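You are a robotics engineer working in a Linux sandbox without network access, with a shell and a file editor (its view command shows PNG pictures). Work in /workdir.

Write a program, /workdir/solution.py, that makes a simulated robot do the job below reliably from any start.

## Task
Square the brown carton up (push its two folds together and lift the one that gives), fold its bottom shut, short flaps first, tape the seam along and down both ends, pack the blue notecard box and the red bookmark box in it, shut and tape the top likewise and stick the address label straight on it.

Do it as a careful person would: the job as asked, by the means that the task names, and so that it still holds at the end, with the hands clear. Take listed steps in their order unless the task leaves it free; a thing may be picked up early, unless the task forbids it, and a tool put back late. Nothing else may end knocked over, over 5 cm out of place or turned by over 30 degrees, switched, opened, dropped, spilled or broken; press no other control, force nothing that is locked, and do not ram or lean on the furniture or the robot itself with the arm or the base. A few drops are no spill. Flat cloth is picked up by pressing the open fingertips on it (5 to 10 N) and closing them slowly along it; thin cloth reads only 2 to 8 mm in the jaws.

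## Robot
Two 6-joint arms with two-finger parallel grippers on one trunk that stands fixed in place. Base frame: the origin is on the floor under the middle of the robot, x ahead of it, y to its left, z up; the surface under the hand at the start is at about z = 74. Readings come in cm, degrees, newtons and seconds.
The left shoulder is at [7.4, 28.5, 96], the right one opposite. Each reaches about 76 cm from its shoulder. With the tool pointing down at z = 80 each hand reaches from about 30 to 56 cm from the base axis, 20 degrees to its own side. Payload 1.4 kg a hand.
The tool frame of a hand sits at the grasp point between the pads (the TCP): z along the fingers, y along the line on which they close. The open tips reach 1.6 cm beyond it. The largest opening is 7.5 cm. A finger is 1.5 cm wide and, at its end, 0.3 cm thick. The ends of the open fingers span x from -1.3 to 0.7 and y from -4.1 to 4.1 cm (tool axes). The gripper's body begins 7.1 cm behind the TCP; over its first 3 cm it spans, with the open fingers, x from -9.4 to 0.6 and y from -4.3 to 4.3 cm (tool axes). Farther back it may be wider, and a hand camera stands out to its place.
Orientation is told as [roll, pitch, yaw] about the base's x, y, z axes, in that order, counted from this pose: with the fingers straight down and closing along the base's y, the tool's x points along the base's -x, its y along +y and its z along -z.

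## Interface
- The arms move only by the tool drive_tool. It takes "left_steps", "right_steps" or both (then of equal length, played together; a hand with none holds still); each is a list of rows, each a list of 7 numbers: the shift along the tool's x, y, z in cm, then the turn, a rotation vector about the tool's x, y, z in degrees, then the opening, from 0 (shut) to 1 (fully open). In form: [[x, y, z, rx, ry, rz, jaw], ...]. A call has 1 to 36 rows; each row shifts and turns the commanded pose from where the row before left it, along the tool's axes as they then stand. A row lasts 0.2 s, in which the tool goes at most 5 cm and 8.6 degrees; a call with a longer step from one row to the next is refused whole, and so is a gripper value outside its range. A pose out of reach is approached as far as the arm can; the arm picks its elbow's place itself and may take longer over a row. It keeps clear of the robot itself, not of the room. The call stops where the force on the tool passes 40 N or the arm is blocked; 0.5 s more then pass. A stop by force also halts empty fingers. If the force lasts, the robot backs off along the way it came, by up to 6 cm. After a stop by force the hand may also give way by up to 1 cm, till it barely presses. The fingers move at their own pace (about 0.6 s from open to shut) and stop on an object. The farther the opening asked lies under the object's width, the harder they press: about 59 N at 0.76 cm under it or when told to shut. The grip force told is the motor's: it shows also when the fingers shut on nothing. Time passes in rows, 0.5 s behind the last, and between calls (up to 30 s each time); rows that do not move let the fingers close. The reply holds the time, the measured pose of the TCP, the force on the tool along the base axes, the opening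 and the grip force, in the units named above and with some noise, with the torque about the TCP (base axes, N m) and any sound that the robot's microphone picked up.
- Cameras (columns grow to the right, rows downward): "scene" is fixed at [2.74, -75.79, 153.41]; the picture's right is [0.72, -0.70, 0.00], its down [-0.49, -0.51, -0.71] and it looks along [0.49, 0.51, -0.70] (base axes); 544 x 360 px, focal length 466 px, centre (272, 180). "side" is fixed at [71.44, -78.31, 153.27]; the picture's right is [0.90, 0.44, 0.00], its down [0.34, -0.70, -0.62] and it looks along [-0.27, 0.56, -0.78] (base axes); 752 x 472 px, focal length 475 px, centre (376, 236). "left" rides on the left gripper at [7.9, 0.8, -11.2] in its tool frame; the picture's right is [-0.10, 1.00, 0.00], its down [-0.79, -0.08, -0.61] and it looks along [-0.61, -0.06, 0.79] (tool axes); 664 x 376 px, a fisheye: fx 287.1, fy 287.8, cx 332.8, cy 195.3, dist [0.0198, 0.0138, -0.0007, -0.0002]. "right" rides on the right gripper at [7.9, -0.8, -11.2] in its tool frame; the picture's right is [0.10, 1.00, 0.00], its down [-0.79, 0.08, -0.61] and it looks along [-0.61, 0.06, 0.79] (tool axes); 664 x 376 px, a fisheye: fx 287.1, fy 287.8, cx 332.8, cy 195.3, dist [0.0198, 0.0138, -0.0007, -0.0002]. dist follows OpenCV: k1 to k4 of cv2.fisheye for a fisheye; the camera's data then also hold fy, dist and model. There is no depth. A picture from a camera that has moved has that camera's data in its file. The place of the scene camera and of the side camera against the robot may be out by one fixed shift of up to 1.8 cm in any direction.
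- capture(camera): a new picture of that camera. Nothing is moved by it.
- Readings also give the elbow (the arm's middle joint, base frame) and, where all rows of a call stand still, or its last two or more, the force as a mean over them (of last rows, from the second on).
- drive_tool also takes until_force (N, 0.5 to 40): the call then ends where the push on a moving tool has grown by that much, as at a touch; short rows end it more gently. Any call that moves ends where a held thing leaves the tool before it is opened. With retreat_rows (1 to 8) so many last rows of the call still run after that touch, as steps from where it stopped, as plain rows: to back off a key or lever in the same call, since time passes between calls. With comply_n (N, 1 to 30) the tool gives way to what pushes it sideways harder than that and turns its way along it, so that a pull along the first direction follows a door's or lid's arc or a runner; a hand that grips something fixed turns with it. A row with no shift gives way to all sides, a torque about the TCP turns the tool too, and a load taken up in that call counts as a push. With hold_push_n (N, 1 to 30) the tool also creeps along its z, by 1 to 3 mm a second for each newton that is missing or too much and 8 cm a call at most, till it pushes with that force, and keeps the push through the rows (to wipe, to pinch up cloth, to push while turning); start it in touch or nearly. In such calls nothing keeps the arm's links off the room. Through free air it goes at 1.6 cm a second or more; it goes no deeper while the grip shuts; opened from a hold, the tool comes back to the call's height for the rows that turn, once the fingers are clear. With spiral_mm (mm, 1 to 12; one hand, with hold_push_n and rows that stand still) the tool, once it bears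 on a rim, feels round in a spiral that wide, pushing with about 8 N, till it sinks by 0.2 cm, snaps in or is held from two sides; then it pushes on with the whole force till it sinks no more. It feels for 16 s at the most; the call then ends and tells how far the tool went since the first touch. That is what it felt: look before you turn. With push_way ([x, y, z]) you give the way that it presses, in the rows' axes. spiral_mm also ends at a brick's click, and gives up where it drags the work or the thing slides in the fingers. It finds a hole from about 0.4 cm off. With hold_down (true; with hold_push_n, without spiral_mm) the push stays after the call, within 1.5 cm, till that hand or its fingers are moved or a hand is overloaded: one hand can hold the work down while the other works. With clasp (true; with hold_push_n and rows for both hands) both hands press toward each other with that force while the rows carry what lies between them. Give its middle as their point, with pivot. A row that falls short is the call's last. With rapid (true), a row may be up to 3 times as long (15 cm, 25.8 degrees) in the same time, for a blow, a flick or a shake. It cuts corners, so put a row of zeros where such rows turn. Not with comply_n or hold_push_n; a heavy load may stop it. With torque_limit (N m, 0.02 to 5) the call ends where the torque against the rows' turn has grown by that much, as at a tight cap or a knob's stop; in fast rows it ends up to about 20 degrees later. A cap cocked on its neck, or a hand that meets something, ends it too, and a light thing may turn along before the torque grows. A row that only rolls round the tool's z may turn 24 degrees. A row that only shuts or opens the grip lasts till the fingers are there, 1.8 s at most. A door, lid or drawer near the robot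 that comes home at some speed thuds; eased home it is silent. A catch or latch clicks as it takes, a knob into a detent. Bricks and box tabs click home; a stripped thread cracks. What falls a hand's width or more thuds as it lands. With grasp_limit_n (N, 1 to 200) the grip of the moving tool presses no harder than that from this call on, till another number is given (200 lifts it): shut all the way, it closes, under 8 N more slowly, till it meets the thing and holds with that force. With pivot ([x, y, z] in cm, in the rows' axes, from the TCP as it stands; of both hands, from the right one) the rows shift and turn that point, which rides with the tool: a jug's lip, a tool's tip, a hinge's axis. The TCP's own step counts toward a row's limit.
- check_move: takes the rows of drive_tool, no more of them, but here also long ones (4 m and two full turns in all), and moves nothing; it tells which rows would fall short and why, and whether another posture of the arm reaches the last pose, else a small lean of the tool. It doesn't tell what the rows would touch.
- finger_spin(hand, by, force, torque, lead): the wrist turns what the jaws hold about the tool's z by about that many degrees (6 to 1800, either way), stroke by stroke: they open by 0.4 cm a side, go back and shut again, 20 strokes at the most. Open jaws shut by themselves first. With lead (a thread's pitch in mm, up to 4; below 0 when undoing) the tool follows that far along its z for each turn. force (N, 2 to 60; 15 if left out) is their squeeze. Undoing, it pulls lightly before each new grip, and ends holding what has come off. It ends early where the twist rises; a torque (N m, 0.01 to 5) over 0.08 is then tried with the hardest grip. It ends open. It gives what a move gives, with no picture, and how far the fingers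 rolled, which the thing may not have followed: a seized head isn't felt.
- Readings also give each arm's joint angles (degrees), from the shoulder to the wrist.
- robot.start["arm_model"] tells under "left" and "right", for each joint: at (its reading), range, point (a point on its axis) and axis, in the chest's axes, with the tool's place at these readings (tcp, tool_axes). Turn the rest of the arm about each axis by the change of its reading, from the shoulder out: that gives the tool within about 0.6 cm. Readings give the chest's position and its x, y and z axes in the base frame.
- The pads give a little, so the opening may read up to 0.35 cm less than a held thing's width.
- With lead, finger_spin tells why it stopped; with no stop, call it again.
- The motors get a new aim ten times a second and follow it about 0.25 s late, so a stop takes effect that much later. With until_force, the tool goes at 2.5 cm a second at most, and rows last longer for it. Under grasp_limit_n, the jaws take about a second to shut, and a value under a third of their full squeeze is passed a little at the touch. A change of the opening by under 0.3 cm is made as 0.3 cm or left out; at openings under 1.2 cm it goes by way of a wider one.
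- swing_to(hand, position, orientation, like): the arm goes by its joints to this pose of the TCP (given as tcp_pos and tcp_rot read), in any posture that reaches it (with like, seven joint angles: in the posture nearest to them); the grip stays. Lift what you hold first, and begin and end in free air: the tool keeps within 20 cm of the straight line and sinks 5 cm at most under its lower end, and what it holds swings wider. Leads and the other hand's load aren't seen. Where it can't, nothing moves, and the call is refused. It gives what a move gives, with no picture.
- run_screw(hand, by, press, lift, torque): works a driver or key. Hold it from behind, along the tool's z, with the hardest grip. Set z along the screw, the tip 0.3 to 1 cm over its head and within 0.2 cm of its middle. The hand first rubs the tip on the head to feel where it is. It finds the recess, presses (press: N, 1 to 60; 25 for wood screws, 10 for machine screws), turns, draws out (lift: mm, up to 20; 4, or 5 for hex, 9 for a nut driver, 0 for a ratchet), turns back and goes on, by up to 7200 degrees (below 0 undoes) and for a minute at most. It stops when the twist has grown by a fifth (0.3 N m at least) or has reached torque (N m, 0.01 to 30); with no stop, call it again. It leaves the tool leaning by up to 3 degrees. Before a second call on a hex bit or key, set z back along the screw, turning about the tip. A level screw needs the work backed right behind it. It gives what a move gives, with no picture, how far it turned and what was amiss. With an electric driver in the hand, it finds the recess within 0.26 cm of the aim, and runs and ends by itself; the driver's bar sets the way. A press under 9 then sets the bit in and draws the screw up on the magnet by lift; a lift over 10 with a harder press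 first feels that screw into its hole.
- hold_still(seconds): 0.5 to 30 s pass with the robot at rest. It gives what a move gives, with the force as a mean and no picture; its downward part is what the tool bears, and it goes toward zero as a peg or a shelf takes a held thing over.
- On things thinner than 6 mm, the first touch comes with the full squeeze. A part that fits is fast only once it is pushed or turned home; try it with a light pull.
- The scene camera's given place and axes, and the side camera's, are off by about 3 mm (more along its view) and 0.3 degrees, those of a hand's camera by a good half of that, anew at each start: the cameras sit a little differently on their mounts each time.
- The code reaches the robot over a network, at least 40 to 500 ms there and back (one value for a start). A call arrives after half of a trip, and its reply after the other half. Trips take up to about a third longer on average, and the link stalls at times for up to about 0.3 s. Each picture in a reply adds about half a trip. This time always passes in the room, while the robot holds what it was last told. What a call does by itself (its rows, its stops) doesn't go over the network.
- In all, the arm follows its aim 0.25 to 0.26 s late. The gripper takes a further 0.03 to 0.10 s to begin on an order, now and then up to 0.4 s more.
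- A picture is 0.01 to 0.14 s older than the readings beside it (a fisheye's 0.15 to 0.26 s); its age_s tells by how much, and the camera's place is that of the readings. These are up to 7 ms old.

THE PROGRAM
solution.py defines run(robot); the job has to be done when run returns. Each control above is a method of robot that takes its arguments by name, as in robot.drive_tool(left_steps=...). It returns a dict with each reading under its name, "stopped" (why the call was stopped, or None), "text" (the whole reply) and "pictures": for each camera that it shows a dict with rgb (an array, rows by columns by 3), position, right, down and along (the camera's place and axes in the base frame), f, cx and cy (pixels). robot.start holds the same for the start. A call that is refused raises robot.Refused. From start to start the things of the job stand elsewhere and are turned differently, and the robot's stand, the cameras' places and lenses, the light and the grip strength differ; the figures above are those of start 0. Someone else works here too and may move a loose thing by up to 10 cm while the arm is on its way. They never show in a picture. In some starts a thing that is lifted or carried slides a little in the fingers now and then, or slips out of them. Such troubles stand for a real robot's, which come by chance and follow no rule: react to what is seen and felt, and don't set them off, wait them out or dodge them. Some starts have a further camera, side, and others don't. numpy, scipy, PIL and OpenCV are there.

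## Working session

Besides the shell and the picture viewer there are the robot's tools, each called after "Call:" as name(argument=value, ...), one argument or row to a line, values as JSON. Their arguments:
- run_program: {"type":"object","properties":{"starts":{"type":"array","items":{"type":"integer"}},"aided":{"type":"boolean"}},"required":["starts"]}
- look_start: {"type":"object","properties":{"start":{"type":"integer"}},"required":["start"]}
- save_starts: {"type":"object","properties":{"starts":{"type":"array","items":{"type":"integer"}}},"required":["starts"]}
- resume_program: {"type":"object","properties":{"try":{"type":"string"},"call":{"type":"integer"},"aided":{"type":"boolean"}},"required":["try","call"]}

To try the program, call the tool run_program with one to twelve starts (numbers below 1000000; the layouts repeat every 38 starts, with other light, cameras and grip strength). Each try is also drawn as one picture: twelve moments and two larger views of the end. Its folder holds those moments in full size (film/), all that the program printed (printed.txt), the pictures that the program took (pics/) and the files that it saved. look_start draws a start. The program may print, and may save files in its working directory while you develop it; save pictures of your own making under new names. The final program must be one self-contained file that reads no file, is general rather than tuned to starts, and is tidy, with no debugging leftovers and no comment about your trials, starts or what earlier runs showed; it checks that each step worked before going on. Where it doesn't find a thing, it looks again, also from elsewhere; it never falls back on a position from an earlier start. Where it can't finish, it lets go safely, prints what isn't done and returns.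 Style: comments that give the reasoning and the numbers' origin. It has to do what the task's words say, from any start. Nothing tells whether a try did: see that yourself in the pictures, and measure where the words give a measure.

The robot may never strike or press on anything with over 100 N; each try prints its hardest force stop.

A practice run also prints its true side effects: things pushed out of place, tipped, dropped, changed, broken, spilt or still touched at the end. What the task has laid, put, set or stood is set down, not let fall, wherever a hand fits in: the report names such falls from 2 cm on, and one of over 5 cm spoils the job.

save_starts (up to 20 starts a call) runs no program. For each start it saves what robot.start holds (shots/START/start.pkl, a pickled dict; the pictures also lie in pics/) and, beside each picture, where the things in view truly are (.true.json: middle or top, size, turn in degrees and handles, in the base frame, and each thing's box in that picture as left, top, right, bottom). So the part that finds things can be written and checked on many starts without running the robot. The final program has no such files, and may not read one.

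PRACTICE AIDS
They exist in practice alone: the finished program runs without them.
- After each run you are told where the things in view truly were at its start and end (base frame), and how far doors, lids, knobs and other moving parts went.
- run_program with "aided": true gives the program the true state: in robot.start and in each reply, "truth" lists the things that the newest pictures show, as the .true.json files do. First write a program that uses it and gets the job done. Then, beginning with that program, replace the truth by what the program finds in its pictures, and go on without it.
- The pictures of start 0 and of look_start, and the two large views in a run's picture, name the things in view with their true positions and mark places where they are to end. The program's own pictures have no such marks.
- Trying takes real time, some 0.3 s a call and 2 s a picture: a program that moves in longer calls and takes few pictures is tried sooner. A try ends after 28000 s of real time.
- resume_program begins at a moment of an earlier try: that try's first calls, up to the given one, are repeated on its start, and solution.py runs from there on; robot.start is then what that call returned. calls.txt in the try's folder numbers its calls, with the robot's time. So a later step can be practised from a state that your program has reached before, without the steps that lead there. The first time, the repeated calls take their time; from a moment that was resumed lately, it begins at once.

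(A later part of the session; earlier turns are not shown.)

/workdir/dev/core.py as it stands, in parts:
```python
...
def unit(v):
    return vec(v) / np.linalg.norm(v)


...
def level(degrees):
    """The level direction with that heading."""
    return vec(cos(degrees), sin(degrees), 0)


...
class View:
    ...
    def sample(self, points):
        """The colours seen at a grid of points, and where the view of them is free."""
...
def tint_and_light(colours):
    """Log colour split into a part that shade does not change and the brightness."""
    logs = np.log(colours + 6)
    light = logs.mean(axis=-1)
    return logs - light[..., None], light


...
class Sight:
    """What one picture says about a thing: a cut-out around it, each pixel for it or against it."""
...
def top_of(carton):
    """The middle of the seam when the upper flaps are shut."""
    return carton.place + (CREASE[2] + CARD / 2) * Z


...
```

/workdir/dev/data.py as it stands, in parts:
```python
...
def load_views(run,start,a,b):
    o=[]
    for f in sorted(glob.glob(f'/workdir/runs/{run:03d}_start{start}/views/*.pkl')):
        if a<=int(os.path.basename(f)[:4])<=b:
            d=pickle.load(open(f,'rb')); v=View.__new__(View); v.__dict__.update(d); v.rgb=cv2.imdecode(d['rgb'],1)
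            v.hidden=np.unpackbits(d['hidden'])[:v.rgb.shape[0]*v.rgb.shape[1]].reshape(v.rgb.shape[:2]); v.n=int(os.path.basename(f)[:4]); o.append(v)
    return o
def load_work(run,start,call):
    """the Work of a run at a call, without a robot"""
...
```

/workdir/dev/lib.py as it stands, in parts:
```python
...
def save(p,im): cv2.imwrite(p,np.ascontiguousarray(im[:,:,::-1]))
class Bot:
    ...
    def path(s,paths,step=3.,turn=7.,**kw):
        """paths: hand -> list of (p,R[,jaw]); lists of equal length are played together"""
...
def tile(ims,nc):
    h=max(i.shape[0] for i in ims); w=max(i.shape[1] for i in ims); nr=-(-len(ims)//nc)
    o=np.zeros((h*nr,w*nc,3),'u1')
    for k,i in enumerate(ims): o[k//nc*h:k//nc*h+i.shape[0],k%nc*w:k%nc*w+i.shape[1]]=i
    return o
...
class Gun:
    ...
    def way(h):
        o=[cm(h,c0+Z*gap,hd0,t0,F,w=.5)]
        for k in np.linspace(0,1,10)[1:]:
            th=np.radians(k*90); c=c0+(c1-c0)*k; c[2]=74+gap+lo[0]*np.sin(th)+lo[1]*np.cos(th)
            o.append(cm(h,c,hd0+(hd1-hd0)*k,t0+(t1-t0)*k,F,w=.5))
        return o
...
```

```bash
cd /workdir && ./lg 86 | cut -c1-260 | head -150; cat dev/slips.py; cat dev/mock.py
```

```text
--- 086_start17
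offset [-0.4 -0.1 0]
 =0@56 =1@74 =2@92
 #112 STOP stopped in row 5 (right hand): the force on the tool passed its limit at 40 N (the readings are from after the stop); the commanded pose is now the measured one
 #139 seen [35.7 -16.4 81.2] hd71 c78 [0 0 0 0] m0.99 | [35.6 -16.5 81.5] hd71 sh78
 =3@139
 #156 seen [39.5 -8.6 86.2] hd133 c110 [0 0 0 0] m0.99 | [39.5 -8.8 86.1] hd132 sh70 B:0,0,0,-7 T:0,0,1,0
 =4@156
Trying again: the left hand cannot reach [32 -2 97]
Trying again: the left hand cannot reach [32 -2 97]
Trying again: the left hand cannot reach [32 -2 97]
Not done 5 folding the bottom's short flaps: the left hand cannot reach [32 -2 97] #194
--- 086_start2
offset [0.6 -0.1 0]
 =0@56 =1@74 =2@74
 #110 seen [40 -9.9 81.2] hd73 c77 [0 0 0 0] m1.00 | [39.9 -9.9 81.5] hd72 sh78
 =3@110
 #127 seen [40.7 -16.4 86.2] hd132 c109 [0 0 0 0] m0.99 | [40.7 -16.5 86.1] hd132 sh70 B:0,-0,0,-9 T:0,-0,1,0
 =4@127
 #148 seen [40.6 -16.7 86.2] hd132 c94 [93 85 1 -8] m0.98 | [40.7 -16.8 86.1] hd131 sh87 B:87,79,1,-9 T:-0,0,0,1
 =5@148
 #176 seen [39.4 -16.6 86.2] hd131 c92 [87 85 45 46] m0.96 | [39.4 -16.6 86.1] hd131 sh88 B:88,88,47,46 T:-0,0,1,0
 =6@176
 #245 seen [39.4 -16.3 86.2] hd130 c92 [90 90 90 90] m1.00 | [39.4 -16.5 86.1] hd131 sh88 T:-0,0,0,2
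tape True [0 0 1]
 #306 STOP stopped in row 34 (right hand): the held thing left the tool; the commanded pose is now the measured one
Trying again: stopped in row 34 (right hand): the held thing left the tool; the commanded pose is now the measured one
Trying again: the right hand cannot reach [ 60 -49 87]
Trying again: the right hand cannot reach [ 60 -49 87]
Not done 7 taping the bottom: the right hand cannot reach [ 60 -49 87] #329
--- 086_start33
offset [0.4 0 0]
 =0@56 =1@74 =2@92
 #128 seen [39.1 -11.1 81.2] hd78 c78 [0 0 0 0] m0.99 | [39.0 -11.0 81.5] hd78 sh78 T:1,-0,0,-1
 =3@128
 #145 seen [41.7 -12.1 86.2] hd134 c108 [0 0 0 0] m0.99 | [41.6 -12.2 86.1] hd134 sh71 B:0,-0,0,-9 T:1,0,2,-1
 =4@145
Trying again: the short flaps have not gone in
 #164 SHORT left hand out of reach, approached as far as the arm can row 26 (row 26: the arm would meet the other arm; short by 2.7 cm and 2.0 degrees)
 #165 SHORT left hand out of reach, approached as far as the arm can row 1 (row 1: the arm would meet the other arm; short by 4.3 cm and 5.0 degrees)
 #166 SHORT left hand out of reach, approached as far as the arm can row 1 (row 1: the arm would meet the other arm; short by 4.4 cm and 5.0 degrees)
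Trying again: the left hand finds no free way to [ 40 -11 93]
 #168 SHORT left hand out of reach, approached as far as the arm can row 1 (row 1: the arm would meet the other arm; short by 1.1 cm and 0 degrees)
 #170 SHORT right hand out of reach, approached as far as the arm can row 5 (row 5: the arm would meet the other arm; short by 0.3 cm and 0 degrees)
 #171 SHORT left hand out of reach, approached as far as the arm can row 22 (row 22: the arm would meet the robot's body; short by 1.3 cm and 1.0 degrees)
 #175 SHORT left hand out of reach, approached as far as the arm can row 25 (row 25: the arm would meet the other arm; short by 0.5 cm and 0 degrees)
 #176 SHORT left hand out of reach, approached as far as the arm can row 1 (row 1: the arm would meet the other arm; short by 4.5 cm and 6.0 degrees)
 #177 SHORT left hand out of reach, approached as far as the arm can row 1 (row 1: the arm would meet the other arm; short by 4.4 cm and 6.0 degrees)
Trying again: the left hand finds no free way to [ 40 -11 93]
 #179 SHORT left hand out of reach, approached as far as the arm can row 2 (row 2: the arm would meet the other arm; short by 1.3 cm and 0 degrees)
 #181 SHORT right hand out of reach, approached as far as the arm can row 4 (row 4: the arm would meet the other arm; short by 1.0 cm and 0 degrees)
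 #182 SHORT left hand out of reach, approached as far as the arm can row 1 (row 1: the arm would meet the other arm; short by 3.2 cm and 3.0 degrees)
 #183 SHORT left hand out of reach, approached as far as the arm can row 1 (row 1: the arm would meet the other arm; short by 3.3 cm and 3.0 degrees)
 #184 SHORT left hand out of reach, approached as far as the arm can row 1 (row 1: the arm would meet the other arm; short by 3.2 cm and 3.0 degrees)
Not done 5 folding the bottom's short flaps: the left hand finds no free way to [15 40 96] #184
 #188 SHORT right hand out of reach, approached as far as the arm can row 5 (row 5: the arm would meet the other arm; short by 1.3 cm and 0 degrees)
 #189 SHORT left hand out of reach, approached as far as the arm can row 25 (row 25: the arm would meet the robot's body; short by 1.7 cm and 2.0 degrees)
--- 086_start5
offset [0 -0.1 0]
 =0@56 =1@74 =2@92
 #128 seen [38.3 -13.2 81.2] hd80 c77 [0 0 0 0] m0.99 | [38.2 -13.0 81.5] hd80 sh77 T:4,-0,0,-1
 =3@128
 #145 seen [41.1 -8.4 86.2] hd133 c109 [0 0 0 0] m0.98 | [41.0 -8.5 86.1] hd133 sh71 B:0,-0,0,-8 T:4,0,1,-1
 =4@145
 #166 seen [40.9 -8.7 86.2] hd133 c93 [83 80 0 -9] m0.98 | [40.9 -8.5 86.1] hd132 sh87 B:86,79,1,-8 T:4,0,0,1
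 =5@166
 #196 seen [40.1 -8.5 86.2] hd132 c93 [88 87 47 45] m0.94 | [40.1 -8.4 86.1] hd131 sh88 B:88,88,48,47 T:4,0,1,1
 =6@196
 #265 seen [40.1 -8.4 86.2] hd132 c93 [90 90 90 90] m0.99 | [40.1 -8.4 86.1] hd132 sh88 T:4,0,1,2
tape True [0 0 1]
 #289 STOP stopped in row 7 (right hand): the held thing left the tool; the commanded pose is now the measured one
Trying again: stopped in row 7 (right hand): the held thing left the tool; the commanded pose is now the measured one
Trying again: the right hand cannot reach [ 51 -59 87]
Trying again: the right hand cannot reach [ 51 -59 87]
Not done 7 taping the bottom: the right hand cannot reach [ 51 -59 87] #312
--- 086_start6
offset [-0.4 -0.2 0]
 =0@56 =1@74 =2@92
 #128 seen [41.1 -10 81.2] hd83 c77 [0 0 0 0] m0.83! | [41.0 -9.9 81.5] hd82 sh78
 =3@128
 #145 seen [40.9 -10.5 86.2] hd132 c109 [0 0 0 0] m0.98 | [40.8 -10.5 86.1] hd132 sh70 B:0,-0,0,-8 T:0,-0,1,0
 =4@145
 #166 seen [41.1 -11.2 86.2] hd133 c91 [ 86 73 -1 -12] m0.97 | [41.1 -11.1 86.1] hd133 sh89 B:79,76,1,-10 T:0,-0,1,1
 =5@166
 #196 seen [40.7 -10.7 86.2] hd133 c93 [86 87 47 48] m0.91 | [40.6 -10.6 86.1] hd133 sh88 B:88,88,48,48 T:0,-0,1,2
 =6@196
 #211 STOP stopped in row 19 (right hand): the held thing left the tool; the commanded pose is now the measured one
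Trying again: stopped in row 19 (right hand): the held thing left the tool; the commanded pose is now the measured one
Trying again: the right hand cannot reach [ 58 -13 87]
Trying again: the right hand cannot reach [ 58 -13 87]
Not done 7 taping the bottom: the right hand cannot reach [ 58 -13 87] #234
--- 086_start8
offset [-0.1 0 0]
 =0@56
 #69 STOP stopped in row 6 (right hand): the held thing left the tool; the commanded pose is now the measured one
Trying again: stopped in row 6 (right hand): the held thing left the tool; the commanded pose is now the measured one
 =1@93 =2@111
 #146 seen [39.3 -10.6 81.3] hd85 c79 [0 0 0 0] m0.99 | [39.2 -10.6 81.5] hd86 sh78 T:1,-0,0,-1
 =3@146
 #163 seen [40.2 -12.4 86.2] hd133 c109 [0 0 0 0] m0.99 | [40.2 -12.4 86.1] hd133 sh71 B:0,-0,0,-8 T:-0,0,1,-1
 =4@163
 #184 seen [40.4 -13.1 86.2] hd133 c94 [ 83 53 -2 -10] m0.98 | [40.4 -12.9 86.1] hd133 sh87 B:86,75,1,-10 T:-0,0,0,1
Trying again: a short flap has sprung back
 #192 SHORT left hand out of reach, approached as far as the arm can row 26 (row 26: the arm would meet the other arm; short by 2.7 cm and 2.0 degrees)
 #193 SHORT left hand out of reach, approached as far as the arm can row 1 (row 1: the arm would meet the other arm; short by 3.2 cm and 2.0 degrees)
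 #194 SHORT left hand out of reach, approached as far as the arm can row 1 (row 1: the arm would meet the other arm; short by 3.5 cm and 2.0 degrees)
Trying again: the left hand finds no free way to [ 38 -12 93]
 #196 SHORT left hand out of reach, approached as far as the arm can row 5 (row 5: the arm would meet the other arm; short by 1.2 cm and 0 degrees)
 #198 SHORT right hand out of reach, approached as far as the arm can row 6 (row 6: the arm would meet the other arm; short by 0.9 cm and 0 degrees)
 #199 SHORT left hand out of reach, approached as far as the arm can row 1 (row 1: the arm would meet the other arm; short by 3.3 cm and 2.0 degrees)
 #200 SHORT left hand out of reach, approached as far as the arm can row 1 (row 1: the arm would meet the other arm; short by 3.4 cm and 2.0 degrees)
 #201 SHORT left hand out of reach, approached as far as the arm can row 1 (row 1: the arm would meet the other arm; short by 3.5 cm and 2.0 degrees)
Not done 5 folding the bottom's short flaps: the left hand finds no free way to [15 40 96] #201
"""slips.py RUN...: changes of a held thing's true pose in the tool frame"""
import sys,glob; sys.path.insert(0,'/workdir/dev')
import core; G=dict(vars(core)); exec(open('/workdir/dev/harness.py').read(),G); globals().update({k:v for k,v in G.items() if k[:2]!='__'})
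for run in map(int,sys.argv[1:]):
  for d in sorted(glob.glob(f'/workdir/runs/{run:03d}_start*')):
    start=d.split('start')[-1]; X=states(run,start); out=[]
    for hand,name,width in(('right','red tape gun',2.2),('left','blue notecard box',5.3),('left','red bookmark box',4.5)):
      last=None
      for n,(_,r,T,off,stt) in X.items():
        t=T.get(name); p=vec(r[hand+'_tcp_pos'])
        if not t: continue
        R=Rotation.from_euler('xyz',r[hand+'_tcp_rot'],degrees=True).as_matrix()@DOWN
        held=abs(r[hand+'_grip_width']-width)<0.35 and r[hand+'_gripper_force']>5 and (last or np.linalg.norm(vec(t['centre'])-p)<9)
        if held:
            rel=(vec(t['centre'])-p)@R
            if not last: t0=r['t']; out.append(f'\n  {name[:8]} #{n}')
            elif np.linalg.norm(rel-last[0])>0.9 and t['centre']!=last[1]: out.append(f"[#{n} +{r['t']-t0:.0f}s {f1(rel-last[0])}]")
            last=(rel,t['centre'])
        elif last: out.append(f"{r['t']-t0:.0f}s"+(' LOST' if r[hand+'_grip_width']<0.5 else '')); last=None
    print(run,start,*out)
"""dry run of solution.py without physics: python3 dev/mock.py LAYOUT... [-v]   (a resumed experiment ignores LAYOUT)"""
import sys,runpy,pickle,os,io,contextlib,traceback,time; sys.path.insert(0,'/workdir/dev')
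import numpy as np, lib
from scipy.spatial.transform import Rotation as Ro
class Refused(Exception): pass
class Mock:
    Refused=Refused
    def __init__(s,n):
        s.start=pickle.load(open(f'/workdir/shots/{n}/start.pkl','rb')); s.r=dict(s.start); s.n=s.rows=s.pics=0
        s.cmd={h:(np.array(s.r[h+'_tcp_pos']),lib.rpy2R(s.r[h+'_tcp_rot'])) for h in('left','right')}
    def resume(s,r,command):
        s.start={**s.start,**r}; s.r=dict(s.start); s.cmd={h:(a.place,a.turn) for h,a in command.items()}
    def rep(s):
        s.n+=1; s.r=dict(s.r); s.r['t']+=1
        for h,(p,R) in s.cmd.items(): s.r[h+'_tcp_pos']=list(p); s.r[h+'_tcp_rot']=list(lib.R2rpy(R))
        s.r['stopped']=None; s.r['heard']='rip'; return s.r
    def drive_tool(s,left_steps=None,right_steps=None,**kw):
        s.rows+=len(left_steps or right_steps)
        assert not(left_steps and right_steps) or len(left_steps)==len(right_steps)
        for h,rows in(('left',left_steps),('right',right_steps)):
            if rows is None: continue
            assert 1<=len(rows)<=36
            p,R=s.cmd[h]
            for r in rows:
                r=np.array(r); assert np.linalg.norm(r[:3])<=5 and np.linalg.norm(r[3:6])<=8.6 and 0<=r[6]<=1,r
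                p=p+R@r[:3]; R=R@Ro.from_rotvec(r[3:6],degrees=True).as_matrix()
            s.r[h+'_grip_width']=7.5*r[6]; s.cmd[h]=(p,R)
        return s.rep()
    def hold_still(s,seconds): return s.rep()
os.makedirs('/tmp/mock',exist_ok=True); os.chdir('/tmp/mock')
args=[a for a in sys.argv[1:] if a!='-v']
for n in(range(38) if args==['all'] else map(int,args or ['0'])):
    G={'__name__':'sol'}; sys.modules['sol']=type(sys)('sol'); exec(compile(open('/workdir/solution.py').read(),'/workdir/solution.py','exec'),G); g=type('g',(),G); m=Mock(n); W=G['Work']
    def survey(w):
        L=pickle.load(open('/workdir/dev/layouts.pkl','rb'))[n]; laid=G['laid']
        lo,hi=np.array((L['edge'],-78,64.)),np.array((95.7,max(L['gun'][1]+94,L['blue'][1]+8,L['red'][1]+8),74)); w.table=G['Box']((lo+hi)/2,np.eye(3),(hi-lo)/2)
        w.note(G['leaflet_at'](laid(G['LEAFLET_FOOT'],*L['leaf'])))
        for t,k in((G['GUN'],'gun'),(G['GOODS'][0],'blue'),(G['GOODS'][1],'red'),(G['LABEL'],'label')): w.note(laid(t,*L[k]))
        w.note(G['feeder_under'](w.things['label'])); w.note(G['lying_carton'](L['carton'][:2],L['carton'][2],G['FLAT'])); w.rest('left','right')
    def picture(s,*c): m.pics+=len(c); return []
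    G["STEPS"]=(("survey",survey),)+G["STEPS"][1:]; W.picture=picture; W.fit=lambda s,t,*a,**k:t; W.match=lambda *a:1; G["best_fit"]=lambda s,shape,spread:shape(0*spread); G["bare_share"]=lambda *a:0; G["lies_inside"]=lambda w,g:True; G["survey"]=survey; check=G['check']; choose=G['choose']; notes=[]
    G['check']=lambda ok,why: check(ok,why) if 'no room' in why else None
    def spy(what,c,rate,*a,**k):
        t=time.time(); r=choose(what,c,rate,*a,**k); e=rate(r)
        if e<min(1.5,k.get('ample',9)) or time.time()-t>5: notes.append(f'{what}={e:.1f}/{time.time()-t:.0f}s')
        return r
    G['choose']=spy; G['MOCK']=True; t=time.time(); out=io.StringIO(); res='ok'
    with contextlib.redirect_stdout(sys.stdout if '-v' in sys.argv else out):
        try: G['run'](m)
        except Exception as e: res=f'{type(e).__name__} {e} @'+'>'.join(f'{f.name}:{f.lineno}' for f in traceback.extract_tb(e.__traceback__)[1:] if 'solution' in f.filename)
    say=[l for l in out.getvalue().splitlines() if l.startswith(('Not done','Trying','>'))]
    print(n,res,f'{m.n}c {m.rows}r {m.pics}p {time.time()-t:.0f}s',*notes,*say)
```

```bash
cd /workdir && cat dev/data.py; ls runs/086_start2/views | awk -F_ '$1>=236 && $1<=262' | tr '\n' ' '; ls runs/086_start5/views | awk -F_ '$1>=258 && $1<=282' | tr '\n' ' '; grep -n "def look\|def tile\|def save\|def pics" -A6 dev/lib.py | head -60
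```

```text
"""calibrated survey views of saved runs"""
import sys,pickle,glob,os,json; sys.path.insert(0,'/workdir/dev')
from core import *
import lib
np.set_printoptions(precision=2,suppress=True,linewidth=170)
class Fake:
    def __init__(s,start): s.start=pickle.load(open(f'/workdir/shots/{start%38}/start.pkl','rb'))
def survey(d):
    start=int(d.split('start')[-1]); f=d+'/cal.pkl'
    r=Fake(start); a=Arms(r); e=Eyes(r,a)
    if os.path.exists(f): T,V,a.mount,e.seat=pickle.load(open(f,'rb'))
    else: T,V,e.told=pickle.load(open(d+'/views.pkl','rb'))
    W=[]
    for v in V: w=View.__new__(View); w.__dict__.update(v); W.append(w)
    if not os.path.exists(f):
        e.seat=dict(e.told); calibrate(e,W); pickle.dump((T,[w.__dict__ for w in W],a.mount,e.seat),open(f,'wb'))
    for w in W: table_in(w)
    return T,W,e

def overlay(sights,thing,k=1):
    o=[]
    for s in sights:
        im=np.clip(s.colours,0,255).astype('u1'); vt=np.stack([np.clip(-s.votes,0,1)*160,np.clip(s.votes,0,1)*200,(s.votes==0)*120],-1).astype('u1')
        cs,_=cv2.findContours(s.cover(thing.parts()),cv2.RETR_LIST,cv2.CHAIN_APPROX_NONE)
        cv2.drawContours(im,cs,-1,(0,255,255),1); cv2.drawContours(vt,cs,-1,(255,255,255),1)
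        o+=[cv2.resize(x,(int(220*k),)*2) for x in(im,vt)]
    return o

def load_views(run,start,a,b):
    o=[]
    for f in sorted(glob.glob(f'/workdir/runs/{run:03d}_start{start}/views/*.pkl')):
        if a<=int(os.path.basename(f)[:4])<=b:
            d=pickle.load(open(f,'rb')); v=View.__new__(View); v.__dict__.update(d); v.rgb=cv2.imdecode(d['rgb'],1)
            v.hidden=np.unpackbits(d['hidden'])[:v.rgb.shape[0]*v.rgb.shape[1]].reshape(v.rgb.shape[:2]); v.n=int(os.path.basename(f)[:4]); o.append(v)
    return o
def load_work(run,start,call):
    """the Work of a run at a call, without a robot"""
    import core
    G=dict(vars(core)); exec(open('/workdir/dev/harness.py').read(),G)
    n,r,T,off,stt=G['states'](run,start)[call]; w=Work.__new__(Work); w.arms=Arms(Fake(0)); w.eyes=Eyes.__new__(Eyes)
    for o,d in zip((w,w.arms,w.eyes),G['thaw'](stt)): o.__dict__.update(d)
    w.arms.reply=r; w.T=T; w.off=off
    return w
0239_left.pkl 0242_right.pkl 0244_scene.pkl 0245_side.pkl 0248_left.pkl 0251_right.pkl 0253_scene.pkl 0254_side.pkl 0258_right.pkl 0259_scene.pkl 0260_side.pkl 0259_left.pkl 0262_right.pkl 0264_scene.pkl 0265_side.pkl 0268_left.pkl 0271_right.pkl 0273_scene.pkl 0274_side.pkl 0278_right.pkl 0279_scene.pkl 0280_side.pkl 80:def save(p,im): cv2.imwrite(p,np.ascontiguousarray(im[:,:,::-1]))
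81-class Bot:
82-    def __init__(s,robot,model=None):
83-        s.robot=robot; s.r=robot.start; s.n=0
84-        model=robot.start.get('arm_model') or pickle.load(open('/workdir/shots/0/start.pkl','rb'))['arm_model']
85-        s.kin={h:Kin(model[h]) for h in('left','right')}
86-        s.cmd={h:s.pose(h) for h in s.kin}
--
155:def look(cam,target,fov,n=400,up=Z):
156-    """pinhole re-rendering of a picture, centred on target"""
157-    al=unit(A(target)-cam['position']); r=unit(np.cross(al,up)); d=np.cross(al,r)
158-    w=2*np.tan(np.radians(fov/2))
159-    return warp(cam,cam['position']+al-(r+d)*w/2,r,d,w*1.0001,w*1.0001,n/w)[:n,:n]
160:def tile(ims,nc):
161-    h=max(i.shape[0] for i in ims); w=max(i.shape[1] for i in ims); nr=-(-len(ims)//nc)
162-    o=np.zeros((h*nr,w*nc,3),'u1')
163-    for k,i in enumerate(ims): o[k//nc*h:k//nc*h+i.shape[0],k%nc*w:k%nc*w+i.shape[1]]=i
164-    return o
165:def pics(run,cam='*'):
166-    import glob
167-    run,_,start=str(run).partition(':'); d=sorted(glob.glob(f'/workdir/runs/{int(run):03d}_start{start or "*"}'))[0]
168-    return [loadcam(f[:-4]) for f in sorted(glob.glob(f'{d}/pics/[0-9]*_{cam}.png'))]
169-def cart(b,tag=''):
170-    o=[]
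171-    for n in('right wall','left wall','back wall','left bottom flap','right bottom flap','front bottom flap','back bottom flap','left top flap','right top flap','front top flap','back top flap'):
```

```bash
cd /workdir && cat > /tmp/t1.py <<'E'
import sys; sys.path.insert(0,'/workdir/dev')
from data import *
ims=[]
for start,a,b in((2,246,254),(5,266,274)):
    w=load_work(86,start,b); c=w.carton; V=load_views(86,start,a,b); d=level(c.yaw); top=top_of(c)
    for v in V:
        tgt=top+(d if v.camera=='left' else -d)*10.6-2*Z
        cam=dict(rgb=v.rgb)
        s=Sight(v,tgt,9,'card',w.table); ims.append(cv2.resize(np.clip(s.colours,0,255).astype('u1'),(320,320)))
lib.save('/workdir/v/a.png',lib.tile(ims,4))
E
python3 /tmp/t1.py
```

```text
(no output)
```

View /workdir/v/a.png

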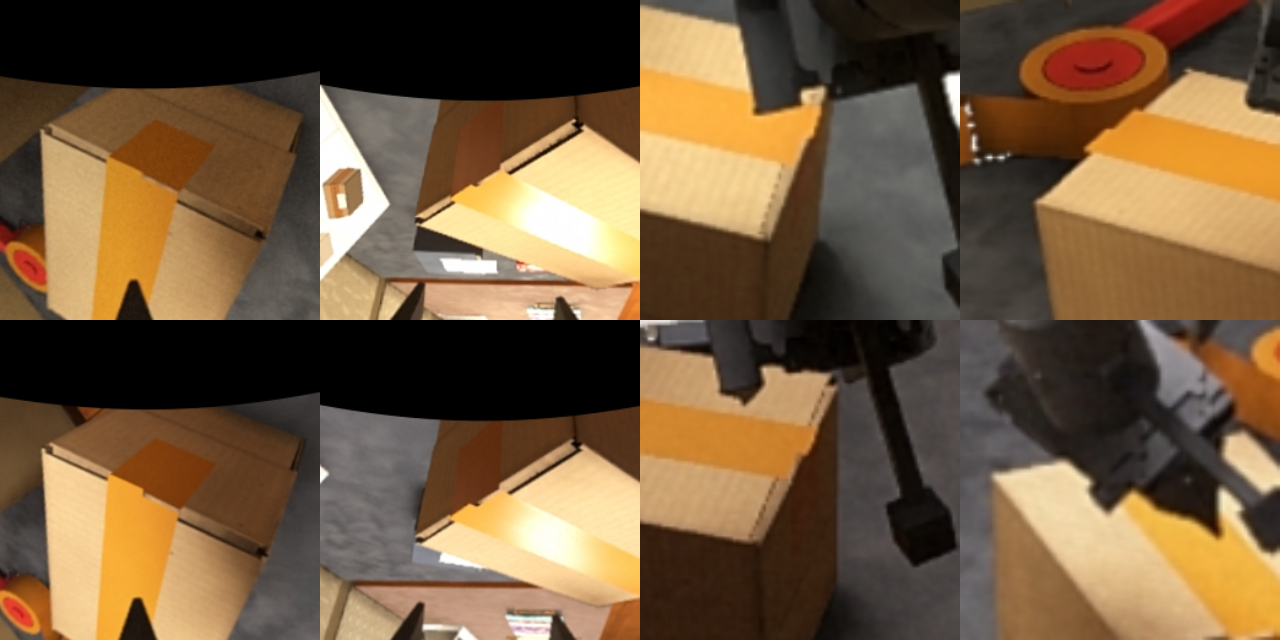

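```bash
cd /workdir && cat > /tmp/t2.py <<'E'
import sys; sys.path.insert(0,'/workdir/dev')
from data import *
ims=[]
for start,a,b in((2,246,254),(5,266,274)):
    w=load_work(86,start,b); c=w.carton; V=load_views(86,start,a,b); d=level(c.yaw); top=top_of(c)
    for v in V:
      for nm,mid,way,steps in(('top',top,(d,Z),np.arange(-10,10,.25)),('L',top+d*10.67,(-Z,d),np.arange(-1,9,.25)),('R',top-d*10.67,(-Z,-d),np.arange(-1,9,.25))):
        if unit(v.place-mid)@way[1]<0.1: continue
        pts=mid+steps[:,None,None]*way[0]+np.arange(-7,7.1,.25)[:,None]*np.cross(*way)
        col,free=v.sample(pts); k=slice(8,20) if nm!='top' else slice(20,60)
        t,l=tint_and_light(col); y=t[...,1]-t[...,2]; r=t[...,0]-t[...,1]
        m=lambda a,s:np.median(a[k,s][free[k,s]],axis=0) if free[k,s].any() else np.nan
        print(start,v.camera,nm,f'{unit(v.place-mid)@way[1]:.2f}','tape',m(col,slice(24,33)),'card',m(col,slice(4,12)),m(col,slice(45,53)),'dy %.2f dr %.2f'%(m(y,slice(24,33))-m(y,slice(4,12)),m(r,slice(24,33))-m(r,slice(4,12))))
        if nm!='top': ims.append(cv2.resize(np.clip(col*free[...,None]*(120/np.median(col[...,0]+1)),0,255).astype('u1'),None,fx=5,fy=5))
lib.save('/workdir/v/a.png',lib.tile(ims,4))
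E
python3 /tmp/t2.py
```

```text
2 left top 0.51 tape [221.98 150.58  40.93] card [214.65 178.03 122.04] [202.42 160.08 104.49] dy 0.84 dr 0.19
2 left L 0.63 tape [124.88  64.21  12.28] card [124.87  89.09  51.  ] [110.91  73.04  38.56] dy 0.85 dr 0.31
2 right top 0.38 tape [255.   254.66 242.64] card [254.71 239.94 168.71] [254.66 221.13 150.31] dy -0.29 dr -0.06
2 right R 0.48 tape [112.33  62.52  31.17] card [102.1   64.71  31.62] [97.44 59.9  27.73] dy -0.02 dr 0.13
2 scene top 0.71 tape [254.25 180.32  70.06] card [245.6  210.91 147.64] [225.54 186.56 126.09] dy 0.55 dr 0.19
2 scene R 0.12 tape [87.2  52.03 24.08] card nan [72.24 47.16 23.54] dy nan dr nan
2 side top 0.55 tape [238.   155.77  42.81] card nan [217.48 172.76 111.54] dy nan dr nan
2 side L 0.35 tape [142.59  73.71  15.9 ] card [138.6   98.89  56.89] [112.18  75.01  39.93] dy 0.78 dr 0.30
5 left top 0.51 tape [247.69 173.23  54.04] card [245.67 207.45 150.23] [220.89 177.71 122.73] dy 0.78 dr 0.18
5 left L 0.62 tape [128.42  62.43  13.51] card [130.72  88.64  52.15] [97.76 61.25 32.78] dy 0.78 dr 0.31
5 right top 0.38 tape [254.85 227.81 152.02] card [254.65 226.32 169.24] [253.6  216.44 158.85] dy 0.11 dr -0.00
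5 right R 0.47 tape [98.29 48.69 20.75] card [98.01 61.53 32.03] [91.27 54.59 26.36] dy 0.14 dr 0.21
5 scene top 0.62 tape [207.39 133.56  47.55] card [202.65 161.18 112.36] [183.45 140.67  95.31] dy 0.61 dr 0.20
5 scene R 0.22 tape [61.67 29.18 12.12] card [61.64 35.94 15.55] [56.51 33.3  15.36] dy -0.02 dr 0.18
5 side top 0.49 tape [241.75 179.5   64.92] card nan [233.28 201.06 149.04] dy nan dr nan
5 side L 0.77 tape [130.53  65.09  14.94] card [131.17  90.99  56.84] [103.    66.1   36.92] dy 0.79 dr 0.30
```

View /workdir/v/a.png

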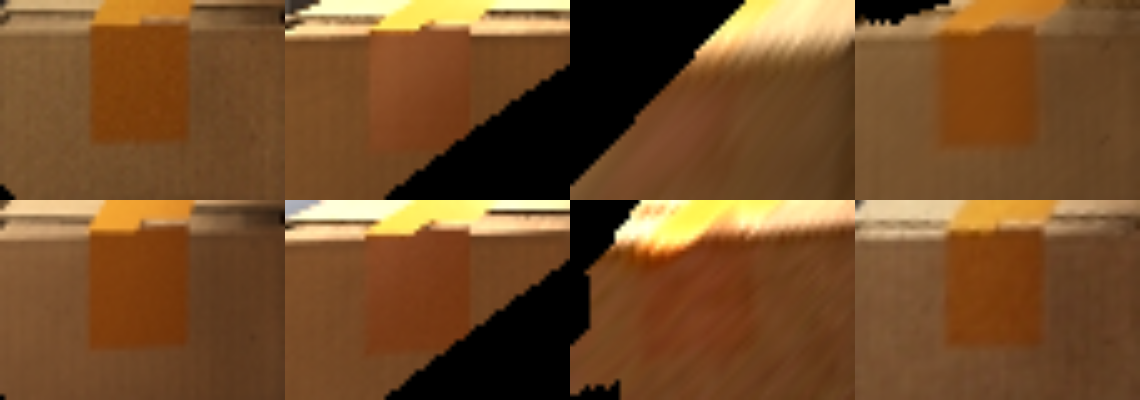

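```bash
cd /workdir && ls runs/086_start6 && cat dev/gunhist.py dev/th.py && for s in 2 5 6 8; do python3 - <<E
import sys; sys.path.insert(0,'/workdir/dev')
import core; G=dict(vars(core)); exec(open('/workdir/dev/harness.py').read(),G)
X=G['states'](86,$s); n={2:307,5:290,6:212,8:70}[$s]
for k in (n-3,n-2,n-1,n,n+6):
    t=X[k][2]['red tape gun']; r=X[k][1]
    print($s,k,r['t'],r['right_tcp_pos'],r['right_grip_width'],r['right_gripper_force'],{a:b for a,b in t.items() if a not in('box','name','size')},r.get('heard'))
E
done
```

```text
calls.txt
film
film.png
log.txt
pics
printed.txt
solution.py
states.pkl
views
"""gunhist RUN from to [start]: the roller against the carton, call by call"""
import sys; sys.path.insert(0,'/workdir/dev')
src=open('/workdir/solution.py').read(); G={'__name__':'sol'}; sys.modules['sol']=type(sys)('sol'); exec(compile(src,'solution','exec'),G); globals().update({k:v for k,v in G.items() if k!='__name__'})
from data import Fake
a=sys.argv[1:]; X=states(int(a[0]),a[3] if len(a)>3 else '*'); f=Fake(0); f.Refused=None
for n in range(int(a[1]),int(a[2])+1):
    if n not in X: continue
    S=G['S']=Spy(f); S.n,S.r,S.T,S.off,stt=X[n]; A=G['ARMS']=Arms(f); A.__dict__.update(thaw(stt)[1]); A.reply=S.r
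    if 'drive' not in str(S.r.get('text','drive')): continue
    c,d,_,u=tframe(); d=d*np.sign(d[1]); F=np.c_[d,np.cross(Z,d),Z]; o=f'#{n}'
    for tool in (A.aim['right'],A.measured('right')):
        k=TAPING.held(GUN,tool); r=k.place+k.turn@ROLLER
        o+=' | '+f1((r-c-4.97*Z)@F)+f' lean{np.degrees(np.arctan2(-k.turn[:,0]@d,-k.turn[2,0])):.0f}'
    t=S.T['red tape gun']; print(o,'true-bel',f1((vec(t['centre'])+S.off-k.place)@F),'F',f1((push('right')-4.3*Z)@F),S.r.get('heard') or '',A.joints('right').round())
"""th.py RUN START NAME from to: a thing's true place whenever it changed, with the hands' places"""
import sys,pickle,glob,numpy as np
run,start,name,a,b=sys.argv[1:6]; last=None
with open(glob.glob(f'/workdir/runs/{int(run):03d}_start{start}')[0]+'/states.pkl','rb') as f:
    o={}
    while True:
        try: x=pickle.load(f); o[x[0]]=x
        except EOFError: break
for n,(_,r,T,off,_) in o.items():
    if int(a)<=n<=int(b):
        t=next((v for k,v in T.items() if k==name),None) or next((v for k,v in T.items() if name in k),None)
        s=t and (t['centre'],t.get('yaw'),t.get('tilt'))
        if s!=last or '-a' in sys.argv: print(n,f"t{r['t']:.0f}",*(s or []),'L',np.round(r['left_tcp_pos']),r['left_grip_width'],'R',np.round(r['right_tcp_pos']),r['right_grip_width'])
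        last=s
2 304 633.8 [24.01, 3.27, 106.53] 2.19 56.9 {'centre': [25.5, 0.9, 101.9], 'yaw': -43.0, 'tilt': 93, 'foot_top_z': [85.3, 118.6], 'handles': [[21.6, 4.8, 109.7]]} None
2 305 638.7 [24.01, 3.28, 106.55] 2.19 57.0 {'centre': [25.5, 0.9, 102.0], 'yaw': -43.0, 'tilt': 93, 'foot_top_z': [85.3, 118.6], 'handles': [[21.6, 4.8, 109.7]]} None
2 306 647.0 [47.9, -49.58, 91.33] 0.0 42.3 {'centre': [58.0, -48.1, 76.9], 'yaw': 98.0, 'tilt': 0, 'foot_top_z': [74.0, 79.8], 'handles': [[61.1, -57.1, 76.9]]} None
2 307 647.9 [47.91, -49.59, 91.34] 0.0 42.4 {'centre': [58.0, -48.1, 76.9], 'yaw': 98.0, 'tilt': 0, 'foot_top_z': [74.0, 79.8], 'handles': [[61.1, -57.1, 76.9]]} None
2 313 663.8 [37.92, -56.01, 86.18] 5.24 0.1 {'centre': [58.0, -48.1, 76.9], 'yaw': 98.0, 'tilt': 0, 'foot_top_z': [74.0, 79.8], 'handles': [[61.1, -57.1, 76.9]]} None
5 287 586.3 [39.22, -62.94, 76.82] 2.19 60.5 {'centre': [43.4, -58.5, 76.9], 'yaw': 29.0, 'tilt': 0, 'foot_top_z': [74.0, 79.8], 'handles': [[36.0, -64.5, 76.9]]} None
5 288 588.5 [39.19, -62.75, 80.74] 2.19 59.7 {'centre': [43.2, -58.5, 80.6], 'yaw': 28.0, 'tilt': 0, 'foot_top_z': [77.7, 83.6], 'handles': [[35.9, -64.5, 80.7]]} None
5 289 590.5 [50.54, -55.26, 88.26] 0.0 42.6 {'centre': [50.0, -56.6, 76.9], 'yaw': 46.0, 'tilt': 0, 'foot_top_z': [74.0, 79.8], 'handles': [[44.8, -64.5, 76.9]]} None
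5 290 591.4 [50.52, -55.25, 88.2] 0.0 42.5 {'centre': [50.0, -56.6, 76.9], 'yaw': 46.0, 'tilt': 0, 'foot_top_z': [74.0, 79.8], 'handles': [[44.8, -64.5, 76.9]]} None
5 296 611.2 [43.3, -60.53, 86.99] 5.24 0.0 {'centre': [50.0, -56.6, 76.9], 'yaw': 46.0, 'tilt': 0, 'foot_top_z': [74.0, 79.8], 'handles': [[44.8, -64.5, 76.9]]} None
6 209 411.2 [39.43, -62.8, 77.09] 2.18 52.0 {'centre': [43.7, -57.4, 76.9], 'yaw': 30.0, 'tilt': 0, 'foot_top_z': [74.0, 79.8], 'handles': [[36.4, -63.6, 76.9]]} None
6 210 413.1 [39.46, -62.64, 80.69] 2.18 52.2 {'centre': [43.6, -57.4, 80.4], 'yaw': 29.0, 'tilt': 1, 'foot_top_z': [77.4, 83.4], 'handles': [[36.3, -63.5, 80.4]]} None
6 211 418.0 [59.69, -39.26, 99.46] 0.0 37.9 {'centre': [58.9, -15.1, 76.9], 'yaw': -131.0, 'tilt': 0, 'foot_top_z': [74.0, 79.8], 'handles': [[63.7, -6.9, 76.9]]} None
6 212 419.0 [59.69, -39.26, 99.47] 0.0 38.2 {'centre': [58.9, -15.1, 76.9], 'yaw': -131.0, 'tilt': 0, 'foot_top_z': [74.0, 79.8], 'handles': [[63.7, -6.9, 76.9]]} None
6 218 439.4 [43.6, -60.33, 87.35] 5.24 0.1 {'centre': [58.9, -15.1, 76.9], 'yaw': -131.0, 'tilt': 0, 'foot_top_z': [74.0, 79.8], 'handles': [[63.7, -6.9, 76.9]]} None
8 67 137.6 [39.34, -50.35, 77.06] 5.29 0.1 {'centre': [44.5, -47.6, 76.9], 'yaw': 10.0, 'tilt': 0, 'foot_top_z': [74.0, 79.8], 'handles': [[35.6, -50.9, 76.9]]} None
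8 68 139.3 [39.37, -50.33, 76.99] 2.18 54.3 {'centre': [44.5, -47.6, 76.9], 'yaw': 10.0, 'tilt': 0, 'foot_top_z': [74.0, 79.8], 'handles': [[35.6, -50.9, 76.9]]} None
8 69 141.1 [40.97, -50.77, 82.19] 0.0 41.5 {'centre': [44.0, -47.9, 76.9], 'yaw': 12.0, 'tilt': 0, 'foot_top_z': [74.0, 79.8], 'handles': [[35.2, -51.6, 76.9]]} None
8 70 141.9 [40.97, -50.73, 82.19] 0.0 41.6 {'centre': [44.0, -47.9, 76.9], 'yaw': 12.0, 'tilt': 0, 'foot_top_z': [74.0, 79.8], 'handles': [[35.2, -51.6, 76.9]]} None
8 76 153.2 [38.98, -50.34, 86.91] 5.25 0.2 {'centre': [44.0, -47.9, 76.9], 'yaw': 12.0, 'tilt': 0, 'foot_top_z': [74.0, 79.8], 'handles': [[35.2, -51.6, 76.9]]} None
```

```bash
cd /workdir && grep -l "left the tool" runs/*/log.txt runs/*/printed.txt runs/*/calls.txt 2>/dev/null | tr '\n' ' '; echo; for r in 68 71; do python3 dev/th.py $r '*' 'red tape gun' 0 999 | tail -4; done; tail -5 runs/086_start6/calls.txt; cat runs/086_start6/printed.txt | tail
```

```text
runs/035_start21/log.txt runs/042_start21/log.txt runs/053_start21/log.txt runs/058_start18/log.txt runs/067_start18/log.txt runs/068_start18/log.txt runs/086_start2/log.txt runs/086_start5/log.txt runs/086_start6/log.txt runs/086_start8/log.txt runs/068_start18/printed.txt 
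217 t436 [43.3, -57.6, 76.9] 29.0 0 L [ 32.  -3. 106.] 2.27 R [ 39. -63.  77.] 2.18
219 t444 [43.2, -57.6, 76.9] 29.0 0 L [39. -9. 92.] 3.59 R [ 39. -63.  77.] 2.18
220 t446 [43.1, -57.6, 80.4] 29.0 0 L [39. -9. 92.] 3.59 R [ 39. -63.  81.] 2.18
221 t449 [55.9, -58.3, 76.9] 65.0 0 L [ 40. -11.  94.] 3.61 R [ 49. -56.  93.] 0.0
288 t583 [43.1, -57.7, 76.9] 29.0 0 L [ 38.   4. 110.] 5.27 R [ 39. -30.  88.] 5.21
236 464.5 s drive_tool
237 465.3 s drive_tool
238 466.7 s drive_tool
239 468.1 s drive_tool
240 469.5 s drive_tool
```

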